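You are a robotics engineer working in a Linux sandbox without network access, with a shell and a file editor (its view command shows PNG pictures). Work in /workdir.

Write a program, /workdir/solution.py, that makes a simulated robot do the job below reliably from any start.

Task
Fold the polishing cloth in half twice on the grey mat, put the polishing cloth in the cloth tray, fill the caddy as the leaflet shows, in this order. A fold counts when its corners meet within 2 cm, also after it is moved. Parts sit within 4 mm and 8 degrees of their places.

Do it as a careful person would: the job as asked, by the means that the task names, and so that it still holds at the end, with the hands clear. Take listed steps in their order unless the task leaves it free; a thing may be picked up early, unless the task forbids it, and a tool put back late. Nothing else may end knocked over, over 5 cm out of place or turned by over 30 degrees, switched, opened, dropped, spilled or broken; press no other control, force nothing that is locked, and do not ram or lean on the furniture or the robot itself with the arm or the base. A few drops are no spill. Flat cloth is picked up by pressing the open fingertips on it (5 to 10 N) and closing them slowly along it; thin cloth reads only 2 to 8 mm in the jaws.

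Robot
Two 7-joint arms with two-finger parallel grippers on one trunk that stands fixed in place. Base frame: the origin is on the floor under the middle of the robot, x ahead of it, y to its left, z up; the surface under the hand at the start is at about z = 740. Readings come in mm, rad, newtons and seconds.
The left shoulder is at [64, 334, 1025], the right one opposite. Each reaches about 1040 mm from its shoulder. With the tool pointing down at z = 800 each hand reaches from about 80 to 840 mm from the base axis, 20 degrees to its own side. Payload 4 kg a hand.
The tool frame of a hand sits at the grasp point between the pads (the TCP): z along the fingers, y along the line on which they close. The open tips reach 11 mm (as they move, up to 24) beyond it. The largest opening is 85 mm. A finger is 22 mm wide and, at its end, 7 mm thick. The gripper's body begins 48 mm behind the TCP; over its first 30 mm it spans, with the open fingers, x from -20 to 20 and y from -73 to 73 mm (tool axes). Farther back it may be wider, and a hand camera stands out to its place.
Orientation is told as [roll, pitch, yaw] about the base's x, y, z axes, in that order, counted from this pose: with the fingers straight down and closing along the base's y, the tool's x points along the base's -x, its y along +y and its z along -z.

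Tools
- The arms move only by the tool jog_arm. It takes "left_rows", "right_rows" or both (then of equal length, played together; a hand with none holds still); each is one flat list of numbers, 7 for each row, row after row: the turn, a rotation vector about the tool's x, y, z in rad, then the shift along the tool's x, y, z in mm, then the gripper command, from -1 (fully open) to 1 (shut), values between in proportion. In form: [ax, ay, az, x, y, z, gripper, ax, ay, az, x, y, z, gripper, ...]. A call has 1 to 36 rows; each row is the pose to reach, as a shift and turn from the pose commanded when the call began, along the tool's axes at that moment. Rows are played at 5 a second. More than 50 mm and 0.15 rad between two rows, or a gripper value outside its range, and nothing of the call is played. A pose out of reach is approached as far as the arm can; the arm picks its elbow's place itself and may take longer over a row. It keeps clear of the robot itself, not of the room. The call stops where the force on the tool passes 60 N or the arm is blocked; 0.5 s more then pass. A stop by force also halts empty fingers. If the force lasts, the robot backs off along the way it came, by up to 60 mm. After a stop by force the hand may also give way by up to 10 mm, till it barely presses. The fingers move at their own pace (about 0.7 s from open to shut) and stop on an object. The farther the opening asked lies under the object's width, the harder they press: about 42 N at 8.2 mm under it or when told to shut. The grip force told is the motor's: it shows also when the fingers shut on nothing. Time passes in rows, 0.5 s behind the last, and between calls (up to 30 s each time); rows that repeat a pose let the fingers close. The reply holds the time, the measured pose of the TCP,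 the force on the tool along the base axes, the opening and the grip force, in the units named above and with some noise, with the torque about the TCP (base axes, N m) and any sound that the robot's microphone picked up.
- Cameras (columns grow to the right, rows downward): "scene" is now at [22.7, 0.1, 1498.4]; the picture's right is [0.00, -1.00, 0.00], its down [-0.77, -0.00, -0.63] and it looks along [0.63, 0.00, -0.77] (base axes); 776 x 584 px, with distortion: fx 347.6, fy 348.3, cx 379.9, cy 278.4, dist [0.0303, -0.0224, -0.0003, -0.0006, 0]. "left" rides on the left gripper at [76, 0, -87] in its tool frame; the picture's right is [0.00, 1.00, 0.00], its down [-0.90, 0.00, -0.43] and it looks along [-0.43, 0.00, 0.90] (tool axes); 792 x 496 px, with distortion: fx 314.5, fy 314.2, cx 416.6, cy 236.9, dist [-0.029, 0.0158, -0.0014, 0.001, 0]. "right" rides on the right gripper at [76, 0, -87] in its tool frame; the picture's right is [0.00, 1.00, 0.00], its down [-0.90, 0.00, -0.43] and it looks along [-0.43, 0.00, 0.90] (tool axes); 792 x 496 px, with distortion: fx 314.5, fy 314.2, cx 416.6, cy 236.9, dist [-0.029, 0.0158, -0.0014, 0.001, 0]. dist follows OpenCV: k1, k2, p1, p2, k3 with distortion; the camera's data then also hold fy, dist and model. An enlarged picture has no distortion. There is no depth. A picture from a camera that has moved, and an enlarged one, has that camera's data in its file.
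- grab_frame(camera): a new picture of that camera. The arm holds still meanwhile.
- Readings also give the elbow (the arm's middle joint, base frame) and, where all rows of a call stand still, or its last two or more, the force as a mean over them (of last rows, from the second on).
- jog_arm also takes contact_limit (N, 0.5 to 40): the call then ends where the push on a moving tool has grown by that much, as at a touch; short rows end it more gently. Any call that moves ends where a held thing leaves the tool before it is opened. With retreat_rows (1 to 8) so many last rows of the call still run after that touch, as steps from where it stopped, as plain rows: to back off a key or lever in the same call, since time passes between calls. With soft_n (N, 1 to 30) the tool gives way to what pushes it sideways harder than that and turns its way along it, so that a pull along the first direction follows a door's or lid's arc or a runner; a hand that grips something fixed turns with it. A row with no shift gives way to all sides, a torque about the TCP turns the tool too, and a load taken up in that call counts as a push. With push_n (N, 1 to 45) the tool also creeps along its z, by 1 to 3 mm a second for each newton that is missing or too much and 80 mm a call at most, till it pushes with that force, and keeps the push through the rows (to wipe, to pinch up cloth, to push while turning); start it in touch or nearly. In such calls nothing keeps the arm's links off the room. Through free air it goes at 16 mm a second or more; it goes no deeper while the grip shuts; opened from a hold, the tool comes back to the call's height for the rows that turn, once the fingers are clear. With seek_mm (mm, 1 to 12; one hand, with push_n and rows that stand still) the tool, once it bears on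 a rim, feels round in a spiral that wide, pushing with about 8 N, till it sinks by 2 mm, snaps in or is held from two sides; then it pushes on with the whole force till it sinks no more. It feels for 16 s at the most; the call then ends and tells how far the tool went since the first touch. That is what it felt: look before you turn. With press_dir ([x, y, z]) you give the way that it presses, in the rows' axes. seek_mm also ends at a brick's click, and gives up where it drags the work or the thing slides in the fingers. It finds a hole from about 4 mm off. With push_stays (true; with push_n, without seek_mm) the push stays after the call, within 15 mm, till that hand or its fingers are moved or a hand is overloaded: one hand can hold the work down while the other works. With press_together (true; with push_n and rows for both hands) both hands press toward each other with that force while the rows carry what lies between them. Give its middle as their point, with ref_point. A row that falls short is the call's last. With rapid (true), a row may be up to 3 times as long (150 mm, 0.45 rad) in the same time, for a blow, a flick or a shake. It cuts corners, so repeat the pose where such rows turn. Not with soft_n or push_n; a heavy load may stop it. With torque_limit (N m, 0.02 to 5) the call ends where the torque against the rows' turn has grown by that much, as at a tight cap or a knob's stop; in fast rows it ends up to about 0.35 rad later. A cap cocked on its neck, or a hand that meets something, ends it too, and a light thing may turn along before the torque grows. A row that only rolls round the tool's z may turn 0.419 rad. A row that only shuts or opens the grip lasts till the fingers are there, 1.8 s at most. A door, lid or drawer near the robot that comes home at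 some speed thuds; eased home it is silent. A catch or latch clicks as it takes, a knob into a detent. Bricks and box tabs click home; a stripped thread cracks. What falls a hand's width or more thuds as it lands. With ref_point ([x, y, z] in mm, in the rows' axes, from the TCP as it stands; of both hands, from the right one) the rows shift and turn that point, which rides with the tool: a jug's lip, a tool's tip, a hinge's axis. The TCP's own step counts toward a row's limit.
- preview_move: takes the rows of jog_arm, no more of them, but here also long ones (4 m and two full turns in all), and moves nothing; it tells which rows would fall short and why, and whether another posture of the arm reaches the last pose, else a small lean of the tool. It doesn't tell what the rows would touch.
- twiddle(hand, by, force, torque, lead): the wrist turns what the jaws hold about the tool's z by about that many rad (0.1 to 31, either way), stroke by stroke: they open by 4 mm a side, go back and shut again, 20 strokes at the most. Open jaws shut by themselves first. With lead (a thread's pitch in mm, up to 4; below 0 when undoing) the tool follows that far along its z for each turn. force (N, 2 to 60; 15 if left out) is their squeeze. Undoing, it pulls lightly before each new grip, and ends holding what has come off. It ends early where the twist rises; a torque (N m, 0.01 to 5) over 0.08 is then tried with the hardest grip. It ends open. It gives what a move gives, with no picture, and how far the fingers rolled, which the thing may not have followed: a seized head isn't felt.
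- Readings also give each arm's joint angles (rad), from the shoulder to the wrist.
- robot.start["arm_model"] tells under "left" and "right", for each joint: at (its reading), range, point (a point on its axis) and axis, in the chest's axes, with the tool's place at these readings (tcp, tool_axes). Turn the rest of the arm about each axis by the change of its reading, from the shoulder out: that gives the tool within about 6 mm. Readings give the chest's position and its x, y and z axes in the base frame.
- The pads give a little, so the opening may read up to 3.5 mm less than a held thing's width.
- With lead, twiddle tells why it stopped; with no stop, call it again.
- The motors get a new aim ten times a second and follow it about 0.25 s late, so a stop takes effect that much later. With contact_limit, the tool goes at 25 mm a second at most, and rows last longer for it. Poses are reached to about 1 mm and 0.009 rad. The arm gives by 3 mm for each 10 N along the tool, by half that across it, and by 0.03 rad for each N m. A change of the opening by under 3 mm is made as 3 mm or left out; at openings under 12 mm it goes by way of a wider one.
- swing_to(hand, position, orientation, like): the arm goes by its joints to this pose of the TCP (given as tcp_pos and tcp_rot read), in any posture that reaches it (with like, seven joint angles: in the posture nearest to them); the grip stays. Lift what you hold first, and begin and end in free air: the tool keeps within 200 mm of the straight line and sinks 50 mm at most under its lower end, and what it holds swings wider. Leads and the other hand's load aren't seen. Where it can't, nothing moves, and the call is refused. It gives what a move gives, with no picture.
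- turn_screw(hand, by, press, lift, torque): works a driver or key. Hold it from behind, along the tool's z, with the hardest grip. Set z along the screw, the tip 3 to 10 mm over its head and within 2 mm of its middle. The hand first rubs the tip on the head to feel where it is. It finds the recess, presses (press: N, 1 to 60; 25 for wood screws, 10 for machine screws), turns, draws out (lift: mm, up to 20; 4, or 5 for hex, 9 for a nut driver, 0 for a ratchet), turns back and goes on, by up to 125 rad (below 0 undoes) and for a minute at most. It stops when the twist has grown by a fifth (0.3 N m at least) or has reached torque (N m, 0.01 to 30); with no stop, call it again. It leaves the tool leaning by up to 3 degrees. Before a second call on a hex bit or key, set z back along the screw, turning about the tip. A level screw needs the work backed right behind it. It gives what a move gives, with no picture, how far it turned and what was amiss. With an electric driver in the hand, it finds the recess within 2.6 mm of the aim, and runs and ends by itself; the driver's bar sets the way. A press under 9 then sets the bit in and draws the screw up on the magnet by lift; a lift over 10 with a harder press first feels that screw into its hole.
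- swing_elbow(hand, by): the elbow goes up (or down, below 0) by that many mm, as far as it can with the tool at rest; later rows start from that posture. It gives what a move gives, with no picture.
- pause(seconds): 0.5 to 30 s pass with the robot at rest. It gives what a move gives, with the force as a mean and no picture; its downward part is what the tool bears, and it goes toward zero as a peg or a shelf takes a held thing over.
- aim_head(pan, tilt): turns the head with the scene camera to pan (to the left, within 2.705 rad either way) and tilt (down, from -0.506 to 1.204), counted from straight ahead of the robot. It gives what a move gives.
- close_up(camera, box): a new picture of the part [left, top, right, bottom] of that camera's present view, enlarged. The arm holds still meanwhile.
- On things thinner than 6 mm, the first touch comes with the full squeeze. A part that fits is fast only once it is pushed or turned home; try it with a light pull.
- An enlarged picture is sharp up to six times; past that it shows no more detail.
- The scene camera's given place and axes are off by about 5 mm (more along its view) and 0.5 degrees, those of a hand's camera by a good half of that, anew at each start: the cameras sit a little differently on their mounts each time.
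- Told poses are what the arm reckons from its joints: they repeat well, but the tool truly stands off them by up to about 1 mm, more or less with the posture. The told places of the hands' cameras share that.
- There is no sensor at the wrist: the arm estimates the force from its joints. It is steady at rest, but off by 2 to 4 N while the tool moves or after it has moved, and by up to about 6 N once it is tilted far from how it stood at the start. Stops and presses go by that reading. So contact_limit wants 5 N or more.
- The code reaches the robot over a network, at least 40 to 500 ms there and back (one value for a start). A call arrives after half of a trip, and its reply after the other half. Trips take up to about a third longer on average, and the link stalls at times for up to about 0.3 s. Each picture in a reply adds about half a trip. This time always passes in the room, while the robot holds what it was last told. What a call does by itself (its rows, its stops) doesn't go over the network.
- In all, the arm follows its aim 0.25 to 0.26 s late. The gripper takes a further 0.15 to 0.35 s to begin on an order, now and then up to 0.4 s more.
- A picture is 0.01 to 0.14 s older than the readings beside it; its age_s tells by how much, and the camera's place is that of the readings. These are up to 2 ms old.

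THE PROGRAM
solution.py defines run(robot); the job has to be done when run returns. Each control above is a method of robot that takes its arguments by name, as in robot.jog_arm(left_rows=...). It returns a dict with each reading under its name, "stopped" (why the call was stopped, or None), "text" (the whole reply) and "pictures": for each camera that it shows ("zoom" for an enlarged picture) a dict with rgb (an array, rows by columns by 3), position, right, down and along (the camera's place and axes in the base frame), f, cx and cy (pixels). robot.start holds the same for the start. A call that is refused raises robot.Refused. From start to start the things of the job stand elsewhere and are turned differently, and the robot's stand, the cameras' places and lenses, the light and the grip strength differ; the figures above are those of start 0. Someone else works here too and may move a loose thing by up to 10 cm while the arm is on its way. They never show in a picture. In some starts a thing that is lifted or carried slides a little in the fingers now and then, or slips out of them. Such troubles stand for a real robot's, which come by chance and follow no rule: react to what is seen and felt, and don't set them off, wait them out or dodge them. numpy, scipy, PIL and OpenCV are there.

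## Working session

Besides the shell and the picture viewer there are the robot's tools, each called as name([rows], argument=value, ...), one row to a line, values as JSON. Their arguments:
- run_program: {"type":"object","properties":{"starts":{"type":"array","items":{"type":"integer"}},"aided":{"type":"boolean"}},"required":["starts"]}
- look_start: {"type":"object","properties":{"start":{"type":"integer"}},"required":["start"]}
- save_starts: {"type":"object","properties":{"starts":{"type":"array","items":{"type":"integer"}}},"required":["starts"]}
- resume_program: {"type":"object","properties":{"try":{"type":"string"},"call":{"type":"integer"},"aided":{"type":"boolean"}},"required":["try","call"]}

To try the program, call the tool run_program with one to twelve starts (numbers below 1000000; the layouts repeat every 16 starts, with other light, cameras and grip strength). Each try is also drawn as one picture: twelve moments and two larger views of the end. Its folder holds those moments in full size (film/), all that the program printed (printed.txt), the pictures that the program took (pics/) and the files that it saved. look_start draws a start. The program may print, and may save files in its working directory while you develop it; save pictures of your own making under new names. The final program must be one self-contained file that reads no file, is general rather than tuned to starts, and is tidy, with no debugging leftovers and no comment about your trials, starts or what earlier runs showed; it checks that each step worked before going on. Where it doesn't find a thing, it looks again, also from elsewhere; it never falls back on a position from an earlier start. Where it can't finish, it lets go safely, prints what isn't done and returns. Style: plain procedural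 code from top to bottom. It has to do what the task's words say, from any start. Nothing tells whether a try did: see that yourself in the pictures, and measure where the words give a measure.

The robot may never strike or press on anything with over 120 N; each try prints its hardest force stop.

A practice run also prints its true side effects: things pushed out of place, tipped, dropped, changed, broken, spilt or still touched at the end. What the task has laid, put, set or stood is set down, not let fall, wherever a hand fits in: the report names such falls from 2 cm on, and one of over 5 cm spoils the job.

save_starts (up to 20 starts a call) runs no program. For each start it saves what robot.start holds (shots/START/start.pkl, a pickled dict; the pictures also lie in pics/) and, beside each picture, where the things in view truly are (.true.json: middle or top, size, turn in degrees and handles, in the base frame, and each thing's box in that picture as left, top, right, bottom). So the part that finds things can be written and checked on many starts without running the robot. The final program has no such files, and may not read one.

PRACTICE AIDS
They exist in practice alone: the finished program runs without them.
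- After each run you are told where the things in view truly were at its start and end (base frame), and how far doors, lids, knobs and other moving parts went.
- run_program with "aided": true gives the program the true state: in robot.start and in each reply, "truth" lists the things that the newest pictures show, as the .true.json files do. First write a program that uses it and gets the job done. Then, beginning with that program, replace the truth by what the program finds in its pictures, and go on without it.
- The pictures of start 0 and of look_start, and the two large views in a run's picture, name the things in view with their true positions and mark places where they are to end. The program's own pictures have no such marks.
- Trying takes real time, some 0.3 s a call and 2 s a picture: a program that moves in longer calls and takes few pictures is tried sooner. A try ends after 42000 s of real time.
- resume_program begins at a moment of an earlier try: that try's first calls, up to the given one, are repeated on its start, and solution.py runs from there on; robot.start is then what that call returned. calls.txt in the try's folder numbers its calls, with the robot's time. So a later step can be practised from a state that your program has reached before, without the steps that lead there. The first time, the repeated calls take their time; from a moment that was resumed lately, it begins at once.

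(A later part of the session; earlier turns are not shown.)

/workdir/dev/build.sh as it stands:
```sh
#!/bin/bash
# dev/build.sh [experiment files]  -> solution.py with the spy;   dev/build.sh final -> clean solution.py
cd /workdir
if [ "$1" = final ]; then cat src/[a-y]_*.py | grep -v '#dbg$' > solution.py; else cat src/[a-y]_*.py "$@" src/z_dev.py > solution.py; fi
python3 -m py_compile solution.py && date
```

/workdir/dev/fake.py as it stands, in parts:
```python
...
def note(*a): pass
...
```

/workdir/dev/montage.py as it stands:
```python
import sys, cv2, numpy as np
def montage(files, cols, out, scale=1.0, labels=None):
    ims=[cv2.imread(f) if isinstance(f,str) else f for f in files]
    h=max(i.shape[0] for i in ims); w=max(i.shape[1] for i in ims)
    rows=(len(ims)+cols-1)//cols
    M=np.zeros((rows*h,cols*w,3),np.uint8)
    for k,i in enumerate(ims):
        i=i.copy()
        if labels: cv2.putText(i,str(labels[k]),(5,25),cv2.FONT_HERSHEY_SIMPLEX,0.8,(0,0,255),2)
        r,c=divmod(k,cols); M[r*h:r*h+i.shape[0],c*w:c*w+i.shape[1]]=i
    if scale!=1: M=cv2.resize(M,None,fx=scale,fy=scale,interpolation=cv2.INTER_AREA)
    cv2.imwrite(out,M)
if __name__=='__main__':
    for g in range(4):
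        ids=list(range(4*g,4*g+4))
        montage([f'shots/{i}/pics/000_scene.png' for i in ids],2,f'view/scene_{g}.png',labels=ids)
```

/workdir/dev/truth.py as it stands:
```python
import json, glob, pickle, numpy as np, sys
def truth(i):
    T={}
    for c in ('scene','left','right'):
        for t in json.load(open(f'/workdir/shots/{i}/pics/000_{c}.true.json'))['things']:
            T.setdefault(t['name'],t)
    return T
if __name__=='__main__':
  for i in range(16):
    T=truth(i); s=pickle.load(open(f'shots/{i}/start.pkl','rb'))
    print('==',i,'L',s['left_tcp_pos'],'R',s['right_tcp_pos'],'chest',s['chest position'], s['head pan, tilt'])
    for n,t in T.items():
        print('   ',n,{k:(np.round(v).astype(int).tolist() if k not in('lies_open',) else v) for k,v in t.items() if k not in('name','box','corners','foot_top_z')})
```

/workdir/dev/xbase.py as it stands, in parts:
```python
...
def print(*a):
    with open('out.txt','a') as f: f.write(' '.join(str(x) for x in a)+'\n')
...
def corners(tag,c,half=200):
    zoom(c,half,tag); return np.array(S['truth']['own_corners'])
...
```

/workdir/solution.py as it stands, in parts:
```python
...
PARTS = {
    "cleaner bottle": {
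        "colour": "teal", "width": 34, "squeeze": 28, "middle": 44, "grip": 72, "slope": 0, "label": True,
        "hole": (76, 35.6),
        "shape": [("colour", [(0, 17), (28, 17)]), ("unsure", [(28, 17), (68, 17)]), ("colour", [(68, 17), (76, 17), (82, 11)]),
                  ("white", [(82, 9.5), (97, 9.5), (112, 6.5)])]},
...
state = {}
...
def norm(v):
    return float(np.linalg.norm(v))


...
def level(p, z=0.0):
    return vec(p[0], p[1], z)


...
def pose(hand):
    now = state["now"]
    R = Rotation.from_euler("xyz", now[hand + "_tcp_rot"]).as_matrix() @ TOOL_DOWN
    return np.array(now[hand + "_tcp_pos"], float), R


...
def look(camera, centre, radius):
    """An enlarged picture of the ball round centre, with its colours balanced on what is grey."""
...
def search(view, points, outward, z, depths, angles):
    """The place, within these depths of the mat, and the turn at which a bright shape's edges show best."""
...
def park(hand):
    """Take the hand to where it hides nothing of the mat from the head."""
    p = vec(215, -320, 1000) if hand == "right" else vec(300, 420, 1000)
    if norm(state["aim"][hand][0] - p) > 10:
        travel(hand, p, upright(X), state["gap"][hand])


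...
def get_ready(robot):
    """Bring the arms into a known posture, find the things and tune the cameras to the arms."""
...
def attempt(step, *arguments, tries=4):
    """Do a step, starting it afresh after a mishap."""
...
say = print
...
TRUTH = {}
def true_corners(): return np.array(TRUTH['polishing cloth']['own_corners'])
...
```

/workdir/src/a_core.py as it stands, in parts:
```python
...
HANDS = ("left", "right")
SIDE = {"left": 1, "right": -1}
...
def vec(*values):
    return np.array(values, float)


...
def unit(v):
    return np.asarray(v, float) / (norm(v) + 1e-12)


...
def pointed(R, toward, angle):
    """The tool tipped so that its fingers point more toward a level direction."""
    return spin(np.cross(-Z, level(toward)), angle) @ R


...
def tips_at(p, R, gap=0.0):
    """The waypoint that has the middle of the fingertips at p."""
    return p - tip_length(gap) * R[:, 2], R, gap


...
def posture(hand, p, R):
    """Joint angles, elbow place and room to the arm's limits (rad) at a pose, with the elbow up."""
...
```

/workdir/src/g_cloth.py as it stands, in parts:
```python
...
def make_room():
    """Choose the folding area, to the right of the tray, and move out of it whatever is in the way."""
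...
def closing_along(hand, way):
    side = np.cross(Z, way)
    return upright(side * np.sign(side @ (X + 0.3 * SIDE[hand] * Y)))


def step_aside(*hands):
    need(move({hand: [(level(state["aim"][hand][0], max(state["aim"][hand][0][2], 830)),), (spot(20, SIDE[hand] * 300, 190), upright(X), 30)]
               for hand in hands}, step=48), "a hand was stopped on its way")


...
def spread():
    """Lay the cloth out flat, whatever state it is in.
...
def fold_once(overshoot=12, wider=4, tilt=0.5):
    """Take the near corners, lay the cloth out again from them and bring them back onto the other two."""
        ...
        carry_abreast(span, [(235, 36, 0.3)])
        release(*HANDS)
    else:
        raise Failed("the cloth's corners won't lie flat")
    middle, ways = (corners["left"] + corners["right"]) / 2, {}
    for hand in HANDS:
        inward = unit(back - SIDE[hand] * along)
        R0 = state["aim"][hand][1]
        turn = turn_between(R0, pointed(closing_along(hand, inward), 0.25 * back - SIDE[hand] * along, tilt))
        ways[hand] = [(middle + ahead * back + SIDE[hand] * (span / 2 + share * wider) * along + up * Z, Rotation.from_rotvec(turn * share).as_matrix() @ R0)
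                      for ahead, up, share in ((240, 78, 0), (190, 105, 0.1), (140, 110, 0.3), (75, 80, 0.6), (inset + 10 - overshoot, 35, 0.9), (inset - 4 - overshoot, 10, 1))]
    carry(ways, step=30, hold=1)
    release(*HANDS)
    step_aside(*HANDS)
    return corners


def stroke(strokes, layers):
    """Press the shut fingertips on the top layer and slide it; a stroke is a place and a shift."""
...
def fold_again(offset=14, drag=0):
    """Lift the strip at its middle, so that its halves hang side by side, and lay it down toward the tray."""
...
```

```bash
cd /workdir && python3 - <<'E'
exec(open('dev/dl.py').read())
for ox,oy in((360,-5),(360,-55),(398,-105),(448,-5)):
  for h in HANDS:
    out=[]
    for f,t in((.25,.5),(0,.5),(-.2,.5),(0,.35),(.25,.35),(0,.7),(-.3,.7)):
        inward=unit(X-SIDE[h]*Y); R=pointed(closing_along(h,inward),f*X-SIDE[h]*Y,t); m=[]
        for up in(10,35,80):
            p,R,_=tips_at(vec(ox+5,oy+SIDE[h]*141,740+up),R); q=posture(h,p,R)[0]; m.append((q[5],q[3]))
        out.append(f'{min(a for a,b in m):.2f}/{max(b for a,b in m):.2f}')
    print(ox,oy,h[0],*out)
E
```

```text
360 -5 l 0.46/2.45 0.50/2.33 0.56/2.23 0.36/2.29 0.30/2.37 0.70/2.33 0.78/2.13
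360 -5 r 0.47/2.45 0.51/2.33 0.56/2.23 0.37/2.30 0.30/2.38 0.70/2.33 0.78/2.13
360 -55 l 0.42/2.41 0.48/2.29 0.54/2.19 0.34/2.24 0.27/2.32 0.70/2.33 0.76/2.13
360 -55 r 0.49/2.45 0.53/2.33 0.59/2.23 0.39/2.32 0.33/2.41 0.71/2.30 0.81/2.11
398 -105 l 0.38/2.24 0.47/2.13 0.56/2.03 0.38/2.06 0.27/2.13 0.68/2.18 0.78/1.98
398 -105 r 0.52/2.31 0.60/2.19 0.69/2.09 0.48/2.20 0.39/2.29 0.78/2.14 0.92/1.95
448 -5 l 0.47/2.17 0.58/2.04 0.69/1.93 0.49/2.01 0.37/2.10 0.75/2.05 0.91/1.84
448 -5 r 0.48/2.17 0.59/2.04 0.69/1.94 0.49/2.02 0.38/2.11 0.76/2.04 0.91/1.83
```

```bash
cd /workdir && sed -i 's/0.25 \* back - SIDE\[hand\] \* along, tilt/0.1 * back - SIDE[hand] * along, tilt/' src/g_cloth.py && cat > dev/h1.py <<'E'


def corner_shots(tag):
    k = true_corners()
    look('scene', level(k.mean(0), 745), 60 + np.ptp(k[:, 1]) / 2)
    for h in HANDS:
        c = k[np.argmax(k @ (SIDE[h] * Y - X))]
        if norm(level(pose(h)[0] - c)) < 330: look(h, c + 20 * X, 55)
    k = true_corners(); note('K', tag, k - state['origin'], TRUTH['polishing cloth']['top_z'] - 740)
    return k
def whole_cloth(v):
    make_room(); note('origin', state['origin'], state['front'])
    spread(); corners = fold_once(); corner_shots('fold1')
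    if v % 3:
        along = unit(corners['left'] - corners['right']); back = np.cross(along, Z)
        d = {h: unit(back - SIDE[h] * along) for h in HANDS}
        stroke({h: (corners[h] + (45, 18)[v % 3 - 1] * d[h], -(40, 3)[v % 3 - 1] * d[h]) for h in HANDS}, 2); step_aside(*HANDS); corner_shots('ironed')
    fold_again(14, 30 * (v % 2)); k = corner_shots('fold2')
def experiment(robot):
    st = int(re.search(r'start(\d+)', os.getcwd()).group(1)); v = st // 16
    get_ready(robot)
    try:
        attempt(whole_cloth, v, tries=2)
        attempt(put_in_tray, (70, 200)[v // 2 % 2], tries=2); corner_shots('tray')
    except Failed as e: say('gave up cloth', e)
    attempt(return_caddy, tries=1)
    for name in PARTS:
        try: attempt(fill_hole, name, tries=2)
        except Failed as e: say('gave up', name, e)
    park('right'); look('scene', state['caddy'][0] + 40 * Z, 130)
E
python3 dev/fake.py | tail -9 | cut -c1-150; dev/build.sh dev/h1.py; python3 -m pyflakes solution.py 2>/dev/null | head; python3 -c "
print([16*v+l for v,l in enumerate([5,4,14,11,12,0,8,1,9,2,7,13])])"
```

```text
step_aside   wall=96.35@303/185 lim=0.18@303/185 j4=0.58@403/185 j6=0.04@253/135 err=0.00@403/185 sep=27.78@303/185 dq=0.24@253/135 t=8.20@453/85
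pinch        wall=113.38@303/185 lim=0.28@253/135 j4=0.73@453/85 j6=-0.27@303/185 err=0.00@453/85 sep=29.28@303/185 dq=0.27@303/185 t=32.60@453/85
spread       wall=113.38@303/185 lim=0.46@253/135 j4=0.74@453/85 j6=0.57@303/185 err=0.00@453/85 sep=110.44@353/185 dq=0.24@453/85 t=7.00@453/85
hang_taut    wall=84.72@303/185 lim=0.48@453/85 j4=1.07@453/85 j6=0.56@303/185 err=0.00@453/85 sep=203.69@253/135 dq=0.16@303/185 t=10.40@453/85
lay_out      wall=87.22@303/185 lim=0.42@303/185 j4=0.49@453/85 j6=0.69@253/135 err=0.00@453/85 sep=256.74@303/185 dq=0.16@453/85 t=10.00@453/85
release      wall=74.41@353/185 lim=0.15@303/185 j4=0.58@403/185 j6=-0.23@253/135 err=0.00@303/185 sep=19.59@303/185 dq=0.11@303/185 t=7.00@453/85
fold_once    wall=72.14@353/185 lim=0.16@303/185 j4=0.58@453/85 j6=-0.06@253/135 err=0.00@453/85 sep=194.97@303/185 dq=0.35@303/185 t=7.00@453/85
fold_again   wall=125.22@353/185 lim=0.15@303/185 j4=0.68@403/185 j6=-0.27@303/185 err=0.00@453/85 sep=29.41@303/185 dq=0.25@453/85 t=6.40@453/85
put_in_tray  wall=125.50@403/135 lim=0.44@253/135 j4=1.14@453/85 j6=0.53@353/85 err=0.00@453/85 sep=337.95@303/185 dq=0.14@453/85 t=4.80@453/85
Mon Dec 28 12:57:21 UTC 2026
[5, 20, 46, 59, 76, 80, 104, 113, 137, 146, 167, 189]
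```

run_program(starts=[5,20,46,59,76,80,104,113,137,146,167,189], aided=true)

```text
start 5: the program ran to its end; ended at 334 s after 143 calls; force stops 0; side effects: none; picture: runs/015_start5/film.png
truly, at the start (base frame, mm): polishing cloth middle [625.0, -4.0, 758.0], its own corners [[704.0, 17.0, 750.0], [672.0, -60.0, 741.0], [512.0, -16.0, 741.0], [623.0, 120.0, 741.0]], 24% lying open; grey mat top [748.0, -35.0, 740.0], turned -90.0 degrees; tray top [618.0, 300.0, 744.0], turned -90.0 degrees; four-hole caddy middle [684.0, -239.0, 754.0], turned -132.0 degrees; cleaner bottle middle [594.0, -427.0, 796.0], turned -114.0 degrees; dust blower middle [781.0, -407.0, 804.0], turned -48.0 degrees; swab tube middle [467.0, -383.0, 782.0], turned 51.0 degrees; lens brush middle [528.0, -268.0, 748.0], turned 121.0 degrees; cloth tray middle [618.0, 300.0, 751.0], turned -90.0 degrees
truly, at the end (base frame, mm): polishing cloth middle [612.0, 11.0, 749.0], its own corners [[464.0, -55.0, 745.0], [605.0, -131.0, 761.0], [660.0, 28.0, 749.0], [537.0, 53.0, 746.0]], 47% lying open; grey mat top [748.0, -35.0, 740.0], turned -90.0 degrees; tray top [618.0, 300.0, 744.0], turned -90.0 degrees; four-hole caddy middle [683.0, -240.0, 754.0], turned -131.0 degrees; cleaner bottle middle [740.0, -289.0, 801.0], turned -66.0 degrees; dust blower middle [695.0, -252.0, 809.0], turned -48.0 degrees; swab tube middle [654.0, -215.0, 787.0], turned 18.0 degrees; lens brush middle [528.0, -268.0, 748.0], turned 121.0 degrees; cloth tray middle [618.0, 300.0, 751.0], turned -90.0 degrees
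gave up cloth the cloth slipped
gave up lens brush the right elbow would meet the wall
vel
    go(hand, p, R, gap, others, load)
    ~~^^^^^^^^^^^^^^^^^^^^^^^^^^^^^^^
  File "solution.py", line 621, in go
    need(move({hand: way + [(p, R, gap)]}, step=45 if load is None else 30, hold=1), f"the {hand} hand was stopped on its way")
         ~~~~^^^^^^^^^^^^^^^^^^^^^^^^^^^^^^^^^^^^^^^^^^^^^^^^^^^^^^^^^^^^^^^^^^^^^^
  File "solution.py", line 174, in move
    need(count, "the right elbow would meet the wall")
    ~~~~^^^^^^^^^^^^^^^^^^^^^^^^^^^^^^^^^^^^^^^^^^^^^^
  File "solution.py", line 65, in need
    raise Failed(trouble)
<run_path>.Failed: the right elbow would meet the wall

start 20: the program ran to its end; ended at 503 s after 234 calls; force stops 0; side effects: none; picture: runs/015_start20/film.png
truly, at the start (base frame, mm): polishing cloth middle [616.0, -192.0, 761.0], its own corners [[698.0, -164.0, 752.0], [664.0, -240.0, 741.0], [502.0, -212.0, 741.0], [618.0, -86.0, 741.0]], 24% lying open; grey mat top [798.0, -135.0, 740.0], turned -90.0 degrees; tray top [668.0, 200.0, 744.0], turned -90.0 degrees; four-hole caddy middle [624.0, -451.0, 754.0], turned 1.0 degrees; cleaner bottle middle [797.0, -432.0, 796.0], turned -145.0 degrees; dust blower middle [705.0, -439.0, 804.0], turned -94.0 degrees; swab tube middle [510.0, -555.0, 782.0], turned -35.0 degrees; lens brush middle [530.0, -341.0, 748.0], turned 62.0 degrees; cloth tray middle [668.0, 200.0, 751.0], turned -90.0 degrees; caddy leaflet middle [953.0, -140.0, 873.0], turned -89.0 degrees
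truly, at the end (base frame, mm): polishing cloth middle [665.0, -101.0, 747.0], its own corners [[541.0, -121.0, 742.0], [595.0, 4.0, 743.0], [744.0, -18.0, 762.0], [788.0, -207.0, 759.0]], 61% lying open; grey mat top [798.0, -135.0, 740.0], turned -90.0 degrees; tray top [668.0, 200.0, 744.0], turned -90.0 degrees; four-hole caddy middle [624.0, -451.0, 754.0], turned 1.0 degrees; cleaner bottle middle [622.0, -375.0, 801.0], turned -101.0 degrees; dust blower middle [624.0, -432.0, 809.0], turned -124.0 degrees; swab tube middle [510.0, -555.0, 782.0], turned -35.0 degrees; lens brush middle [626.0, -535.0, 808.0], turned -30.0 degrees
gave up cloth a hand was stopped on its way to the cloth
gave up swab tube there is no place to put the swab tube

start 46: the program ran to its end; ended at 647 s after 289 calls; force stops 0; side effects: none; picture: runs/015_start46/film.png
truly, at the start (base frame, mm): polishing cloth middle [563.0, -33.0, 759.0], its own corners [[649.0, -15.0, 743.0], [618.0, -108.0, 742.0], [484.0, -33.0, 741.0], [527.0, 88.0, 741.0]], 28% lying open; grey mat top [698.0, -85.0, 740.0], turned -90.0 degrees; tray top [568.0, 250.0, 744.0], turned -90.0 degrees; four-hole caddy middle [666.0, -342.0, 754.0], turned 112.0 degrees; cleaner bottle middle [579.0, -507.0, 796.0], turned 113.0 degrees; dust blower middle [503.0, -362.0, 804.0], turned 32.0 degrees; swab tube middle [458.0, -501.0, 782.0], turned 83.0 degrees; lens brush middle [427.0, -301.0, 748.0], turned 107.0 degrees; cloth tray middle [568.0, 250.0, 751.0], turned -90.0 degrees
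truly, at the end (base frame, mm): polishing cloth middle [532.0, -41.0, 742.0], its own corners [[601.0, -187.0, 743.0], [623.0, 94.0, 742.0], [392.0, 122.0, 741.0], [392.0, -177.0, 762.0]], 86% lying open; grey mat top [698.0, -85.0, 740.0], turned -90.0 degrees; tray top [568.0, 250.0, 744.0], turned -90.0 degrees; four-hole caddy middle [667.0, -343.0, 754.0], turned 111.0 degrees; cleaner bottle middle [597.0, -370.0, 801.0], turned 113.0 degrees; dust blower middle [651.0, -349.0, 809.0], turned -31.0 degrees; swab tube middle [704.0, -329.0, 787.0], turned 37.0 degrees; lens brush middle [745.0, -313.0, 808.0], turned -110.0 degrees; cloth tray middle [568.0, 250.0, 751.0], turned -90.0 degrees; scrap tray middle [638.0, 480.0, 754.0], turned -90.0 degrees; new thumb stick middle [595.0, 662.0, 766.0], turned -90.0 degrees
gave up cloth the cloth's corners won't lie flat

start 59: the program ran to its end; ended at 539 s after 236 calls; force stops 0; side effects: none; picture: runs/015_start59/film.png
truly, at the start (base frame, mm): polishing cloth middle [580.0, -143.0, 759.0], its own corners [[667.0, -138.0, 748.0], [622.0, -206.0, 741.0], [493.0, -136.0, 741.0], [590.0, -27.0, 741.0]], 23% lying open; grey mat top [748.0, -85.0, 740.0], turned -90.0 degrees; tray top [618.0, 250.0, 744.0], turned -90.0 degrees; four-hole caddy middle [676.0, -361.0, 754.0], turned 83.0 degrees; cleaner bottle middle [447.0, -476.0, 796.0], turned 16.0 degrees; dust blower middle [660.0, -467.0, 804.0], turned 33.0 degrees; swab tube middle [569.0, -499.0, 782.0], turned -175.0 degrees; lens brush middle [504.0, -390.0, 748.0], turned 84.0 degrees; cloth tray middle [618.0, 250.0, 751.0], turned -90.0 degrees
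truly, at the end (base frame, mm): polishing cloth middle [651.0, 10.0, 746.0], its own corners [[537.0, 113.0, 741.0], [693.0, 95.0, 768.0], [662.0, -190.0, 741.0], [669.0, 69.0, 745.0]], 39% lying open; grey mat top [748.0, -85.0, 740.0], turned -90.0 degrees; tray top [618.0, 250.0, 744.0], turned -90.0 degrees; four-hole caddy middle [676.0, -361.0, 754.0], turned 83.0 degrees; cleaner bottle middle [600.0, -351.0, 801.0], turned 16.0 degrees; dust blower middle [658.0, -358.0, 809.0], turned -12.0 degrees; swab tube middle [525.0, -466.0, 752.0], turned 107.0 degrees; lens brush middle [760.0, -372.0, 808.0], turned -87.0 degrees; cloth tray middle [618.0, 250.0, 751.0], turned -90.0 degrees
gave up cloth a hand was stopped on its way to the cloth
gave up swab tube there is no place to put the swab tube

start 76: the program ran to its end; ended at 517 s after 224 calls; force stops 0; side effects: none; picture: runs/015_start76/film.png
truly, at the start (base frame, mm): polishing cloth middle [531.0, -3.0, 763.0], its own corners [[602.0, 21.0, 757.0], [569.0, -65.0, 741.0], [445.0, 12.0, 741.0], [533.0, 108.0, 743.0]], 22% lying open; grey mat top [748.0, -35.0, 740.0], turned -90.0 degrees; tray top [618.0, 300.0, 744.0], turned -90.0 degrees; four-hole caddy middle [708.0, -204.0, 754.0], turned 126.0 degrees; cleaner bottle middle [813.0, -341.0, 796.0], turned -93.0 degrees; dust blower middle [644.0, -396.0, 804.0], turned -154.0 degrees; swab tube middle [471.0, -452.0, 782.0], turned -99.0 degrees; lens brush middle [529.0, -400.0, 748.0], turned 104.0 degrees; cloth tray middle [618.0, 300.0, 751.0], turned -90.0 degrees
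truly, at the end (base frame, mm): polishing cloth middle [661.0, 34.0, 750.0], its own corners [[752.0, -82.0, 752.0], [643.0, 81.0, 748.0], [541.0, 152.0, 741.0], [649.0, 106.0, 744.0]], 31% lying open; grey mat top [748.0, -35.0, 740.0], turned -90.0 degrees; tray top [618.0, 300.0, 744.0], turned -90.0 degrees; four-hole caddy middle [707.0, -204.0, 754.0], turned 126.0 degrees; cleaner bottle middle [647.0, -249.0, 801.0], turned -123.0 degrees; dust blower middle [693.0, -214.0, 809.0], turned 176.0 degrees; swab tube middle [738.0, -180.0, 787.0], turned 51.0 degrees; lens brush middle [774.0, -153.0, 807.0], turned -60.0 degrees; cloth tray middle [618.0, 300.0, 751.0], turned -90.0 degrees
gave up cloth a hand was stopped on its way to the cloth

start 80: the program ran to its end; ended at 783 s after 366 calls; force stops 0; side effects: none; picture: runs/015_start80/film.png
truly, at the start (base frame, mm): polishing cloth middle [626.0, -17.0, 757.0], its own corners [[721.0, -24.0, 747.0], [672.0, -97.0, 741.0], [537.0, -4.0, 741.0], [664.0, 80.0, 741.0]], 26% lying open; grey mat top [748.0, -35.0, 740.0], turned -90.0 degrees; tray top [618.0, 300.0, 744.0], turned -90.0 degrees; four-hole caddy middle [623.0, -223.0, 754.0], turned 147.0 degrees; cleaner bottle middle [902.0, -445.0, 796.0], turned 73.0 degrees; dust blower middle [618.0, -462.0, 804.0], turned 132.0 degrees; swab tube middle [542.0, -399.0, 782.0], turned 159.0 degrees; lens brush middle [465.0, -322.0, 748.0], turned 77.0 degrees; cloth tray middle [618.0, 300.0, 751.0], turned -90.0 degrees
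truly, at the end (base frame, mm): polishing cloth middle [590.0, -12.0, 745.0], its own corners [[677.0, 119.0, 742.0], [659.0, -136.0, 774.0], [449.0, -165.0, 751.0], [455.0, 120.0, 752.0]], 82% lying open; grey mat top [748.0, -35.0, 740.0], turned -90.0 degrees; tray top [618.0, 300.0, 744.0], turned -90.0 degrees; four-hole caddy middle [623.0, -223.0, 754.0], turned 147.0 degrees; cleaner bottle middle [582.0, -286.0, 801.0], turned 73.0 degrees; dust blower middle [614.0, -238.0, 809.0], turned 132.0 degrees; swab tube middle [644.0, -191.0, 787.0], turned -156.0 degrees; lens brush middle [503.0, -123.0, 749.0], turned -61.0 degrees; cloth tray middle [618.0, 300.0, 751.0], turned -90.0 degrees
gave up cloth the cloth's corners won't lie flat
gave up lens brush the right elbow would meet the wall
vel
    go(hand, p, R, gap, others, load)
    ~~^^^^^^^^^^^^^^^^^^^^^^^^^^^^^^^
  File "solution.py", line 621, in go
    need(move({hand: way + [(p, R, gap)]}, step=45 if load is None else 30, hold=1), f"the {hand} hand was stopped on its way")
         ~~~~^^^^^^^^^^^^^^^^^^^^^^^^^^^^^^^^^^^^^^^^^^^^^^^^^^^^^^^^^^^^^^^^^^^^^^
  File "solution.py", line 174, in move
    need(count, "the right elbow would meet the wall")
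    ~~~~^^^^^^^^^^^^^^^^^^^^^^^^^^^^^^^^^^^^^^^^^^^^^^
  File "solution.py", line 65, in need
    raise Failed(trouble)
<run_path>.Failed: the right elbow would meet the wall

start 104: the program ran to its end; ended at 738 s after 286 calls; force stops 0; side effects: none; picture: runs/015_start104/film.png
truly, at the start (base frame, mm): polishing cloth middle [412.0, -34.0, 760.0], its own corners [[500.0, -40.0, 747.0], [452.0, -116.0, 741.0], [325.0, -32.0, 741.0], [425.0, 73.0, 741.0]], 24% lying open; grey mat top [598.0, -85.0, 740.0], turned -90.0 degrees; tray top [468.0, 250.0, 744.0], turned -90.0 degrees; four-hole caddy middle [412.0, -268.0, 754.0], turned 172.0 degrees; cleaner bottle middle [476.0, -525.0, 796.0], turned -143.0 degrees; dust blower middle [633.0, -353.0, 804.0], turned -52.0 degrees; swab tube middle [603.0, -209.0, 782.0], turned 22.0 degrees; lens brush middle [318.0, -409.0, 748.0], turned 84.0 degrees; cloth tray middle [468.0, 250.0, 751.0], turned -90.0 degrees; caddy leaflet middle [789.0, -287.0, 873.0], turned -89.0 degrees
truly, at the end (base frame, mm): polishing cloth middle [606.0, -54.0, 756.0], its own corners [[520.0, -92.0, 741.0], [597.0, -19.0, 779.0], [541.0, -193.0, 750.0], [592.0, -18.0, 773.0]], 22% lying open; grey mat top [598.0, -85.0, 740.0], turned -90.0 degrees; tray top [479.0, 248.0, 744.0], turned -86.0 degrees; four-hole caddy middle [414.0, -267.0, 754.0], turned 172.0 degrees; cleaner bottle middle [403.0, -341.0, 801.0], turned -157.0 degrees; dust blower middle [410.0, -284.0, 809.0], turned -52.0 degrees; swab tube middle [419.0, -228.0, 787.0], turned 97.0 degrees; lens brush middle [426.0, -184.0, 808.0], turned -105.0 degrees; scrap tray middle [538.0, 480.0, 754.0], turned -90.0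 degrees; cloth tray middle [479.0, 248.0, 751.0], turned -86.0 degrees; controller faceplate middle [498.0, 685.0, 761.0], turned -90.0 degrees; game controller middle [474.0, 685.0, 751.0], turned -90.0 degrees
gave up cloth a finger met something on its way to the cloth

start 113: the program ran to its end; ended at 711 s after 276 calls; force stops 0; side effects: none; picture: runs/015_start113/film.png
truly, at the start (base frame, mm): polishing cloth middle [484.0, -39.0, 759.0], its own corners [[577.0, -45.0, 747.0], [541.0, -118.0, 747.0], [396.0, -44.0, 741.0], [453.0, 78.0, 741.0]], 27% lying open; grey mat top [648.0, -35.0, 740.0], turned -90.0 degrees; tray top [518.0, 300.0, 744.0], turned -90.0 degrees; four-hole caddy middle [572.0, -216.0, 754.0], turned -157.0 degrees; cleaner bottle middle [709.0, -330.0, 796.0], turned 71.0 degrees; dust blower middle [333.0, -321.0, 804.0], turned 41.0 degrees; swab tube middle [501.0, -363.0, 782.0], turned 31.0 degrees; lens brush middle [415.0, -286.0, 748.0], turned 94.0 degrees; cloth tray middle [518.0, 300.0, 751.0], turned -90.0 degrees; caddy leaflet middle [819.0, -48.0, 873.0], turned -109.0 degrees
truly, at the end (base frame, mm): polishing cloth middle [499.0, -34.0, 750.0], its own corners [[408.0, -63.0, 741.0], [440.0, 58.0, 741.0], [544.0, 67.0, 775.0], [512.0, -96.0, 745.0]], 34% lying open; grey mat top [648.0, -35.0, 740.0], turned -90.0 degrees; tray top [518.0, 300.0, 744.0], turned -90.0 degrees; four-hole caddy middle [576.0, -215.0, 754.0], turned -156.0 degrees; cleaner bottle middle [607.0, -284.0, 801.0], turned 71.0 degrees; dust blower middle [584.0, -232.0, 809.0], turned 132.0 degrees; swab tube middle [560.0, -181.0, 787.0], turned -29.0 degrees; lens brush middle [542.0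, -138.0, 808.0], turned -73.0 degrees; cloth tray middle [518.0, 300.0, 751.0], turned -90.0 degrees; scrap tray middle [588.0, 530.0, 754.0], turned -90.0 degrees
gave up cloth the right elbow would meet the wall

start 137: the program ran to its end; ended at 256 s after 131 calls; force stops 0; side effects: none; picture: runs/015_start137/film.png
truly, at the start (base frame, mm): polishing cloth middle [455.0, 22.0, 759.0], its own corners [[541.0, 63.0, 747.0], [518.0, -21.0, 741.0], [366.0, -10.0, 741.0], [432.0, 128.0, 745.0]], 27% lying open; grey mat top [648.0, -35.0, 740.0], turned -90.0 degrees; tray top [518.0, 300.0, 744.0], turned -90.0 degrees; four-hole caddy middle [509.0, -289.0, 754.0], turned 20.0 degrees; cleaner bottle middle [670.0, -252.0, 796.0], turned 63.0 degrees; dust blower middle [672.0, -358.0, 804.0], turned -29.0 degrees; swab tube middle [361.0, -166.0, 782.0], turned 105.0 degrees; lens brush middle [385.0, -339.0, 748.0], turned 96.0 degrees; caddy leaflet middle [835.0, -119.0, 873.0], turned -94.0 degrees; cloth tray middle [518.0, 300.0, 751.0], turned -90.0 degrees
truly, at the end (base frame, mm): polishing cloth middle [424.0, 305.0, 763.0], its own corners [[464.0, 383.0, 745.0], [402.0, 288.0, 755.0], [377.0, 338.0, 741.0], [555.0, 263.0, 763.0]], 24% lying open; grey mat top [648.0, -35.0, 740.0], turned -90.0 degrees; tray top [518.0, 300.0, 744.0], turned -90.0 degrees; four-hole caddy middle [509.0, -289.0, 754.0], turned 20.0 degrees; cleaner bottle middle [484.0, -217.0, 801.0], turned 63.0 degrees; dust blower middle [672.0, -358.0, 804.0], turned -29.0 degrees; swab tube middle [443.0, -333.0, 782.0], turned 104.0 degrees; lens brush middle [385.0, -339.0, 748.0], turned 96.0 degrees; cloth tray middle [518.0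, 300.0, 751.0], turned -90.0 degrees; scrap tray middle [588.0, 530.0, 754.0], turned -90.0 degrees
gave up cloth the right elbow would meet the wall
gave up dust blower the right elbow would meet the wall
gave up swab tube the right elbow would meet the wall
gave up lens brush the right elbow would meet the wall
vel
    go(hand, p, R, gap, others, load)
    ~~^^^^^^^^^^^^^^^^^^^^^^^^^^^^^^^
  File "solution.py", line 621, in go
    need(move({hand: way + [(p, R, gap)]}, step=45 if load is None else 30, hold=1), f"the {hand} hand was stopped on its way")
         ~~~~^^^^^^^^^^^^^^^^^^^^^^^^^^^^^^^^^^^^^^^^^^^^^^^^^^^^^^^^^^^^^^^^^^^^^^
  File "solution.py", line 174, in move
    need(count, "the right elbow would meet the wall")
    ~~~~^^^^^^^^^^^^^^^^^^^^^^^^^^^^^^^^^^^^^^^^^^^^^^
  File "solution.py", line 65, in need
    raise Failed(trouble)
<run_path>.Failed: the right elbow would meet the wall

start 146: the program ran to its end; ended at 515 s after 203 calls; force stops 0; side effects: none; picture: runs/015_start146/film.png
truly, at the start (base frame, mm): polishing cloth middle [443.0, 14.0, 758.0], its own corners [[539.0, 15.0, 746.0], [496.0, -63.0, 741.0], [356.0, 21.0, 741.0], [477.0, 101.0, 745.0]], 26% lying open; grey mat top [648.0, -35.0, 740.0], turned -90.0 degrees; tray top [518.0, 300.0, 744.0], turned -90.0 degrees; four-hole caddy middle [623.0, -371.0, 754.0], turned -38.0 degrees; cleaner bottle middle [471.0, -281.0, 796.0], turned 3.0 degrees; dust blower middle [493.0, -415.0, 804.0], turned 100.0 degrees; swab tube middle [567.0, -108.0, 782.0], turned -89.0 degrees; lens brush middle [423.0, -219.0, 748.0], turned 91.0 degrees; cloth tray middle [518.0, 300.0, 751.0], turned -90.0 degrees
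truly, at the end (base frame, mm): polishing cloth middle [496.0, -15.0, 746.0], its own corners [[428.0, -164.0, 741.0], [469.0, 125.0, 741.0], [543.0, 122.0, 741.0], [501.0, -159.0, 753.0]], 39% lying open; grey mat top [648.0, -35.0, 740.0], turned -90.0 degrees; tray top [518.0, 300.0, 744.0], turned -90.0 degrees; four-hole caddy middle [623.0, -371.0, 754.0], turned -38.0 degrees; cleaner bottle middle [671.0, -310.0, 801.0], turned 7.0 degrees; dust blower middle [640.0, -189.0, 804.0], turned 150.0 degrees; swab tube middle [565.0, -293.0, 782.0], turned -89.0 degrees; lens brush middle [381.0, -213.0, 748.0], turned 0.0 degrees; caddy leaflet middle [827.0, -75.0, 873.0], turned -89.0 degrees; cloth tray middle [518.0, 300.0, 751.0], turned -90.0 degrees; scrap tray middle [588.0, 530.0, 754.0], turned -90.0 degrees
gave up cloth the right elbow would meet the wall
gave up dust blower the right elbow would meet the wall
gave up swab tube there is no clear way for the right hand
gave up lens brush there is no clear way for the right hand
  ~~~~~~^^^^^^^^^^^^^^^^^^^^^^^^^^^^^^^^^^^^^^^^^^^^^^^^^^
  File "solution.py", line 634, in travel
    go(hand, open_air(hand, p0, R0, height), R0, state["gap"][hand], others, load)
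    ~~^^^^^^^^^^^^^^^^^^^^^^^^^^^^^^^^^^^^^^^^^^^^^^^^^^^^^^^^^^^^^^^^^^^^^^^^^^^^
  File "solution.py", line 619, in go
    need(best[0] > min(wanted, 0) - 5, f"there is no clear way for the {hand} hand")
    ~~~~^^^^^^^^^^^^^^^^^^^^^^^^^^^^^^^^^^^^^^^^^^^^^^^^^^^^^^^^^^^^^^^^^^^^^^^^^^^^
  File "solution.py", line 65, in need
    raise Failed(trouble)
<run_path>.Failed: there is no clear way for the right hand

start 167: the program ran to its end; ended at 682 s after 290 calls; force stops 0; side effects: none; picture: runs/015_start167/film.png
truly, at the start (base frame, mm): polishing cloth middle [526.0, 1.0, 758.0], its own corners [[611.0, 1.0, 743.0], [557.0, -70.0, 742.0], [436.0, 12.0, 741.0], [528.0, 118.0, 741.0]], 24% lying open; grey mat top [648.0, -35.0, 740.0], turned -90.0 degrees; tray top [518.0, 300.0, 744.0], turned -90.0 degrees; four-hole caddy middle [581.0, -228.0, 754.0], turned 171.0 degrees; cleaner bottle middle [330.0, -181.0, 796.0], turned -71.0 degrees; dust blower middle [566.0, -425.0, 804.0], turned -157.0 degrees; swab tube middle [428.0, -218.0, 782.0], turned -147.0 degrees; lens brush middle [401.0, -381.0, 748.0], turned 116.0 degrees; cloth tray middle [518.0, 300.0, 751.0], turned -90.0 degrees
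truly, at the end (base frame, mm): polishing cloth middle [510.0, 5.0, 746.0], its own corners [[577.0, -137.0, 790.0], [582.0, 137.0, 742.0], [367.0, 153.0, 741.0], [369.0, -133.0, 741.0]], 76% lying open; grey mat top [648.0, -35.0, 740.0], turned -90.0 degrees; tray top [518.0, 300.0, 744.0], turned -90.0 degrees; four-hole caddy middle [581.0, -227.0, 754.0], turned 171.0 degrees; cleaner bottle middle [570.0, -302.0, 801.0], turned -70.0 degrees; dust blower middle [577.0, -246.0, 809.0], turned -157.0 degrees; swab tube middle [587.0, -189.0, 787.0], turned -73.0 degrees; lens brush middle [404.0, -163.0, 748.0], turned -27.0 degrees; cloth tray middle [518.0, 300.0, 751.0], turned -90.0 degrees; scrap tray middle [588.0, 530.0, 754.0], turned -90.0 degrees
gave up cloth the cloth's corners won't lie flat
gave up lens brush the lens brush can't be reached

start 189: the program ran to its end; ended at 619 s after 241 calls; force stops 0; side effects: none; picture: runs/015_start189/film.png
truly, at the start (base frame, mm): polishing cloth middle [519.0, -161.0, 759.0], its own corners [[606.0, -150.0, 752.0], [581.0, -222.0, 742.0], [439.0, -176.0, 741.0], [517.0, -57.0, 742.0]], 24% lying open; grey mat top [698.0, -135.0, 740.0], turned -90.0 degrees; tray top [568.0, 200.0, 744.0], turned -90.0 degrees; four-hole caddy middle [618.0, -433.0, 754.0], turned -78.0 degrees; cleaner bottle middle [652.0, -546.0, 796.0], turned 134.0 degrees; dust blower middle [486.0, -547.0, 804.0], turned -171.0 degrees; swab tube middle [551.0, -285.0, 782.0], turned -48.0 degrees; lens brush middle [405.0, -412.0, 748.0], turned 71.0 degrees; caddy leaflet middle [862.0, -142.0, 873.0], turned -98.0 degrees; cloth tray middle [568.0, 200.0, 751.0], turned -90.0 degrees
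truly, at the end (base frame, mm): polishing cloth middle [591.0, -31.0, 746.0], its own corners [[602.0, -231.0, 747.0], [613.0, 35.0, 743.0], [414.0, 90.0, 751.0], [624.0, 57.0, 750.0]], 38% lying open; grey mat top [698.0, -135.0, 740.0], turned -90.0 degrees; tray top [568.0, 200.0, 744.0], turned -90.0 degrees; four-hole caddy middle [619.0, -433.0, 754.0], turned -78.0 degrees; cleaner bottle middle [693.0, -416.0, 801.0], turned 134.0 degrees; dust blower middle [637.0, -429.0, 809.0], turned -65.0 degrees; swab tube middle [582.0, -441.0, 787.0], turned -48.0 degrees; lens brush middle [536.0, -451.0, 808.0], turned -75.0 degrees; scrap tray middle [638.0, 430.0, 754.0], turned -90.0 degrees; new thumb stick middle [595.0, 612.0, 766.0], turned -90.0 degrees; cloth tray middle [568.0, 200.0, 751.0], turned -90.0 degrees; game controller middle [574.0, 635.0, 751.0], turned -90.0 degrees; controller faceplate middle [598.0, 635.0, 761.0], turned -90.0 degrees; new thumb stick middle [595.0, 658.0, 766.0], turned -90.0 degrees
gave up cloth a hand was stopped on its way to the cloth
```

```bash
cd /workdir; for s in 5 20 46 59 76 80 104 113 137 146 167 189; do echo "== $s $(grep '^#' runs/015_start$s/out.txt | tail -1 | cut -d']' -f1)"; grep -E '^FAILED|REFUSED' runs/015_start$s/out.txt | cut -c1-110 | tr '\n' ';'; echo; done
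```

```text
== 5 #143 [334 2904
FAILED whole_cloth 0 the cloth slipped;FAILED whole_cloth 0 the cloth slipped;FAILED fill_hole lens brush the right elbow would meet the wall;FAILED fill_hole lens brush the right elbow would meet the wall;
== 20 #233 [503 3848
FAILED whole_cloth 1 the fingers missed a layer;FAILED whole_cloth 1 a hand was stopped on its way to the cloth;FAILED fill_hole swab tube there is no place to put the swab tube;FAILED fill_hole swab tube there is no place to put the swab tube;REFUSED swing_to swing<travel<bring_over_hole<insert it found no way there; nothing moved;
== 46 #289 [646 4716
FAILED whole_cloth 2 a hand was stopped on its way to the cloth;FAILED whole_cloth 2 the cloth's corners won't lie flat;
== 59 #236 [538 4077
FAILED whole_cloth 3 the fingers missed a layer;FAILED whole_cloth 3 a hand was stopped on its way to the cloth;FAILED fill_hole swab tube the right hand was stopped on its way;FAILED fill_hole swab tube there is no place to put the swab tube;
== 76 #224 [517 4138
FAILED whole_cloth 4 a hand was stopped on its way to the cloth;FAILED whole_cloth 4 a hand was stopped on its way to the cloth;
== 80 #366 [783 6725
FAILED whole_cloth 5 the cloth slipped;FAILED whole_cloth 5 the cloth's corners won't lie flat;FAILED fill_hole lens brush the lens brush can't be reached;FAILED fill_hole lens brush the right elbow would meet the wall;
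== 104 #286 [737 4581
FAILED whole_cloth 6 the cloth's corners won't lie flat;FAILED whole_cloth 6 a finger met something on its way to the cloth;
== 113 #276 [710 4761
FAILED whole_cloth 7 the cloth's corners won't lie flat;FAILED whole_cloth 7 the right elbow would meet the wall;FAILED fill_hole lens brush the right elbow would meet the wall;
== 137 #131 [256 2278
FAILED whole_cloth 8 a hand was stopped as it carried the cloth;FAILED fill_hole cleaner bottle the left arm was stopped on its way;FAILED fill_hole dust blower the right elbow would meet the wall;FAILED fill_hole dust blower the right elbow would meet the wall;FAILED fill_hole swab tube the right elbow would meet the wall;FAILED fill_hole swab tube the right elbow would meet the wall;FAILED fill_hole lens brush the right elbow would meet the wall;FAILED fill_hole lens brush the right elbow would meet the wall;
== 146 #202 [515 3715
FAILED whole_cloth 9 the right elbow would meet the wall;FAILED whole_cloth 9 the right elbow would meet the wall;FAILED fill_hole dust blower the right hand was stopped on its way;FAILED fill_hole dust blower the right elbow would meet the wall;REFUSED swing_to swing<travel<set_down<free_hands it found no way there; nothing moved;FAILED fill_hole swab tube there is no clear way for the right hand;FAILED fill_hole swab tube there is no clear way for the right hand;FAILED fill_hole lens brush there is no clear way for the right hand;FAILED fill_hole lens brush there is no clear way for the right hand;
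== 167 #290 [682 4696
FAILED whole_cloth 10 the right elbow would meet the wall;FAILED whole_cloth 10 the cloth's corners won't lie flat;FAILED fill_hole lens brush the caddy is not to be seen;FAILED fill_hole lens brush the lens brush can't be reached;
== 189 #239 [618 4331
FAILED whole_cloth 11 the cloth slipped;FAILED whole_cloth 11 a hand was stopped on its way to the cloth;REFUSED swing_to swing<travel<bring_over_hole<insert it found no way there; nothing moved;REFUSED swing_to swing<travel<bring_over_hole<insert it found no way there; nothing moved;
```

```bash
cd /workdir && for s in 5 20 46 59 76 80 ; do echo "== $s"; grep -E '^(tip|W |taut|edge|FAILED whole|K |origin)' runs/015_start$s/out.txt | cut -c1-120 | sed -E 's/^taut ([0-9]+)\.[0-9]+ ([0-9]+)\..*/taut \1 \2/; s/^(edge).*\] (\[[^]]*\])$/\1\2/; s/^tip (.)[a-z]* (\[[^]]*\]) \[[^]]*\]/tip \1\2/; s/False//; s/\.[0-9]+//g' | tr '\n' ';' | cut -c1-1300; echo; done
```

```text
== 5
origin [445,-7,740] 399;tip l[129,90,0] 38 ;W 1 2;tip r[91,-87,0] 38 ;W 1 2;taut 296 354;edge[10,5,15];tip l[87,3,0] 38 True;W 1 6;FAILED whole_cloth 0 the cloth slipped;origin [445,-4,740] 399;tip l[-8,-14,0] 38 ;W 1 6;tip r[123,-14,0] 38 ;W 1 3;taut 231 243;edge[10,1,47];tip l[23,-93,0] 38 ;W 1 1;FAILED whole_cloth 0 the cloth slipped;

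== 20
origin [493,-105,740] 447;tip l[65,-5,0] 38 ;W 1 1;tip r[103,-70,0] 38 ;W 1 2;taut 281 322;edge[8,5,25];tip l[110,-8,0] 38 ;W 1 2;taut 183 260;edge[2,10,10];edge[2,10,10];W 1 1 2;edge[11,4,5];K fold1 [[0,-165,2],[4,-182,1],[3,130,1],[-3,113,1]] 22;K ironed [[-19,-180,1],[4,-182,1],[0,131,1],[-22,120,1]] 14;edge[14,4,2];W 2 1;FAILED whole_cloth 1 the fingers missed a layer;origin [493,-104,740] 447;tip l[-32,110,0] 38 ;W 1 3;tip r[105,-114,0] 38 ;W 1 3;taut 320 372;edge[5,26,46];tip l[90,5,0] 38 True;W 1 2;taut 225 284;edge[13,23,128];tip r[18,50,0] 38 ;W 1 3;taut 211 209;edge[18,5,68];tip l[5,-51,0] 38 ;FAILED whole_cloth 1 a hand was stopped on its way to the cloth;

== 46
origin [392,-56,740] 346;tip l[132,141,0] 38 ;W 1 3;tip r[16,-105,0] 38 ;W 1 2;taut 319 336;edge[26,2,59];tip l[62,-4,0] 38 ;W 1 1;taut 213 269;edge[2,20,68];tip r[-30,106,0] 38 ;W 1 2;taut 239 254;edge[14,46,21];tip l[-13,-67,0] 38 ;W 1 2;taut 219 305;edge[9,1,30];tip r[39,-47,0] 38 ;W 1 1;taut 247 319;edge[22,19,143];tip l[96,-3,0] 38 ;W 1 3;taut 195 249;edge[8,33,1];tip r[12,119,0] 38 ;FAILED whole_cloth 2 a hand was stopped on its way to the cloth;origin [392,-57,740] 346;tip l[17,182,0] 38 ;W 1 2;tip r[128,-137,0] 38 ;W 1 3;taut 348 387;edge[25,15,82];tip l[108,-11,0] 38 True;W 1 2;taut 203 236;edge[2,17,3];edge[2,17,3];W 1 1 2;edge[19,3,8];edge[21,3,7];W 1 2 1;edge[2,20,2];edge[1,20,3];W 1 1 2;edge[10,7,4];edge[10,7,4];W 1 2 1;edge[4,18,1];FAILED whole_cloth 2 the cloth's corners won't lie flat;

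== 59
origin [442,-55,740] 397;tip l[56,-40,0] 38 ;W 1 2;tip r[0,-27,0] 38 ;W 1 2;taut 252 289;edge[20,3,40];tip l[104,-49,0] 38 ;W 1 2;taut 143 206;edge[1,12,56];tip r[-16,99,0] 38 ;W 1 2;taut 223 249;edge[6,20,8];edge[7,18,9];W 1 2 2;edge[4,11,1];edge[4,11,1];W 1 1 2;edge[11,3,1];K fold1 [[-12,145,12],[-7,144,8],[-1,-160,1],[-15,-144,1]] 30;edge[9,14,1];W 2 2;W 2 0;FAILED whole_cloth 3 the fingers missed a layer;origin [442,-55,740] 397;tip l[-31,124,0] 38 ;W 1 2;tip r[73,-136,0] 38 ;W 1 2;taut 341 390;edge[27,15,30];tip l[111,-22,0] 38 True;W 1 7;taut 202 244;edge[37,2,49];tip r[62,169,0] 38 ;FAILED whole_cloth 3 a hand was stopped on its way to the cloth;

== 76
origin [445,-8,740] 399;tip l[39,86,0] 38 ;W 1 2;tip r[24,-56,0] 38 ;W 1 2;taut 274 320;edge[29,13,11];tip l[105,-42,0] 38 ;W 1 2;taut 157 191;edge[6,10,38];tip r[-5,91,0] 38 ;W 1 2;taut 211 261;edge[15,1,34];tip l[-1,-143,0] 38 ;FAILED whole_cloth 4 a hand was stopped on its way to the cloth;origin [445,-5,740] 399;tip l[42,97,0] 38 ;W 1 3;tip r[128,-48,0] 38 ;W 1 4;taut 267 286;edge[29,2,24];tip l[117,0,0] 38 ;W 1 2;taut 174 223;edge[13,2,54];tip r[-7,-98,0] 38 ;W 1 2;taut 284 369;edge[31,25,15];tip l[121,-23,0] 38 True;W 1 3;taut 184 216;edge[52,26,2];tip r[81,134,0] 38 ;FAILED whole_cloth 4 a hand was stopped on its way to the cloth;

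== 80
origin [441,-4,740] 395;tip l[99,28,0] 38 ;W 1 2;tip r[4,-29,0] 38 ;W 1 2;taut 255 338;edge[14,10,22];tip l[67,-25,0] 38 ;W 1 2;taut 208 252;edge[5,19,54];tip r[4,110,0] 38 ;W 1 2;taut 196 246;edge[11,12,29];tip l[52,-26,0] 38 ;W 1 2;taut 178 234;edge[15,12,21];tip r[57,-51,0] 38 ;W 1 2;taut 212 329;edge[21,6,37];tip l[73,-5,0] 38 ;W 1 2;taut 206 256;edge[7,9,1];edge[5,9,1];W 1 2 2;edge[12,5,1];edge[12,6,2];W 1 2 2;edge[5,10,3];K fold1 [[-5,-151,1],[14,-154,1],[4,158,2],[-13,149,1]] 31;K ironed [[-4,-151,1],[14,-154,1],[4,158,2],[-13,149,1]] 29;edge[18,7,2];W 2 5;W 2 6;FAILED whole_cloth 5 the cloth slipped;origin [441,-6,740] 395;tip l[2,157,0] 38 ;W 1 2;tip r[-47,-11,0] 38 ;W 1 0;tip r[-47,-7,0] 48 ;W 1 2;taut 243 294;edge[17,3,19];tip l[93,-99,0] 38 ;W 1 2;taut 127 179;edge[4,7,32];tip r[-15,83,0] 38 ;W 1 2;taut 219 251;edge[25,21,50];tip l[-12,-60,0] 38 ;W 1 2;taut 222 270;edge[20,9,27];tip r[-6,-95,0] 38 ;W 1 3;taut 300 375;edge[7,105,87];tip l[115,27,0] 38 True;W 1 2;taut 233 282;edge[12,7,10];edge[13,8,10];W 1 2 2;edge[10,12,2];edge[11,11,2];W 1 2 2;edge[19,7,2];edge[19,7,2];W 1 2 2;edge[10,12,2];edge[9,13,2];W 1 2 2;edge[19,7,2];FAILED whole_cloth 5 the cloth's corners won't lie flat;
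```

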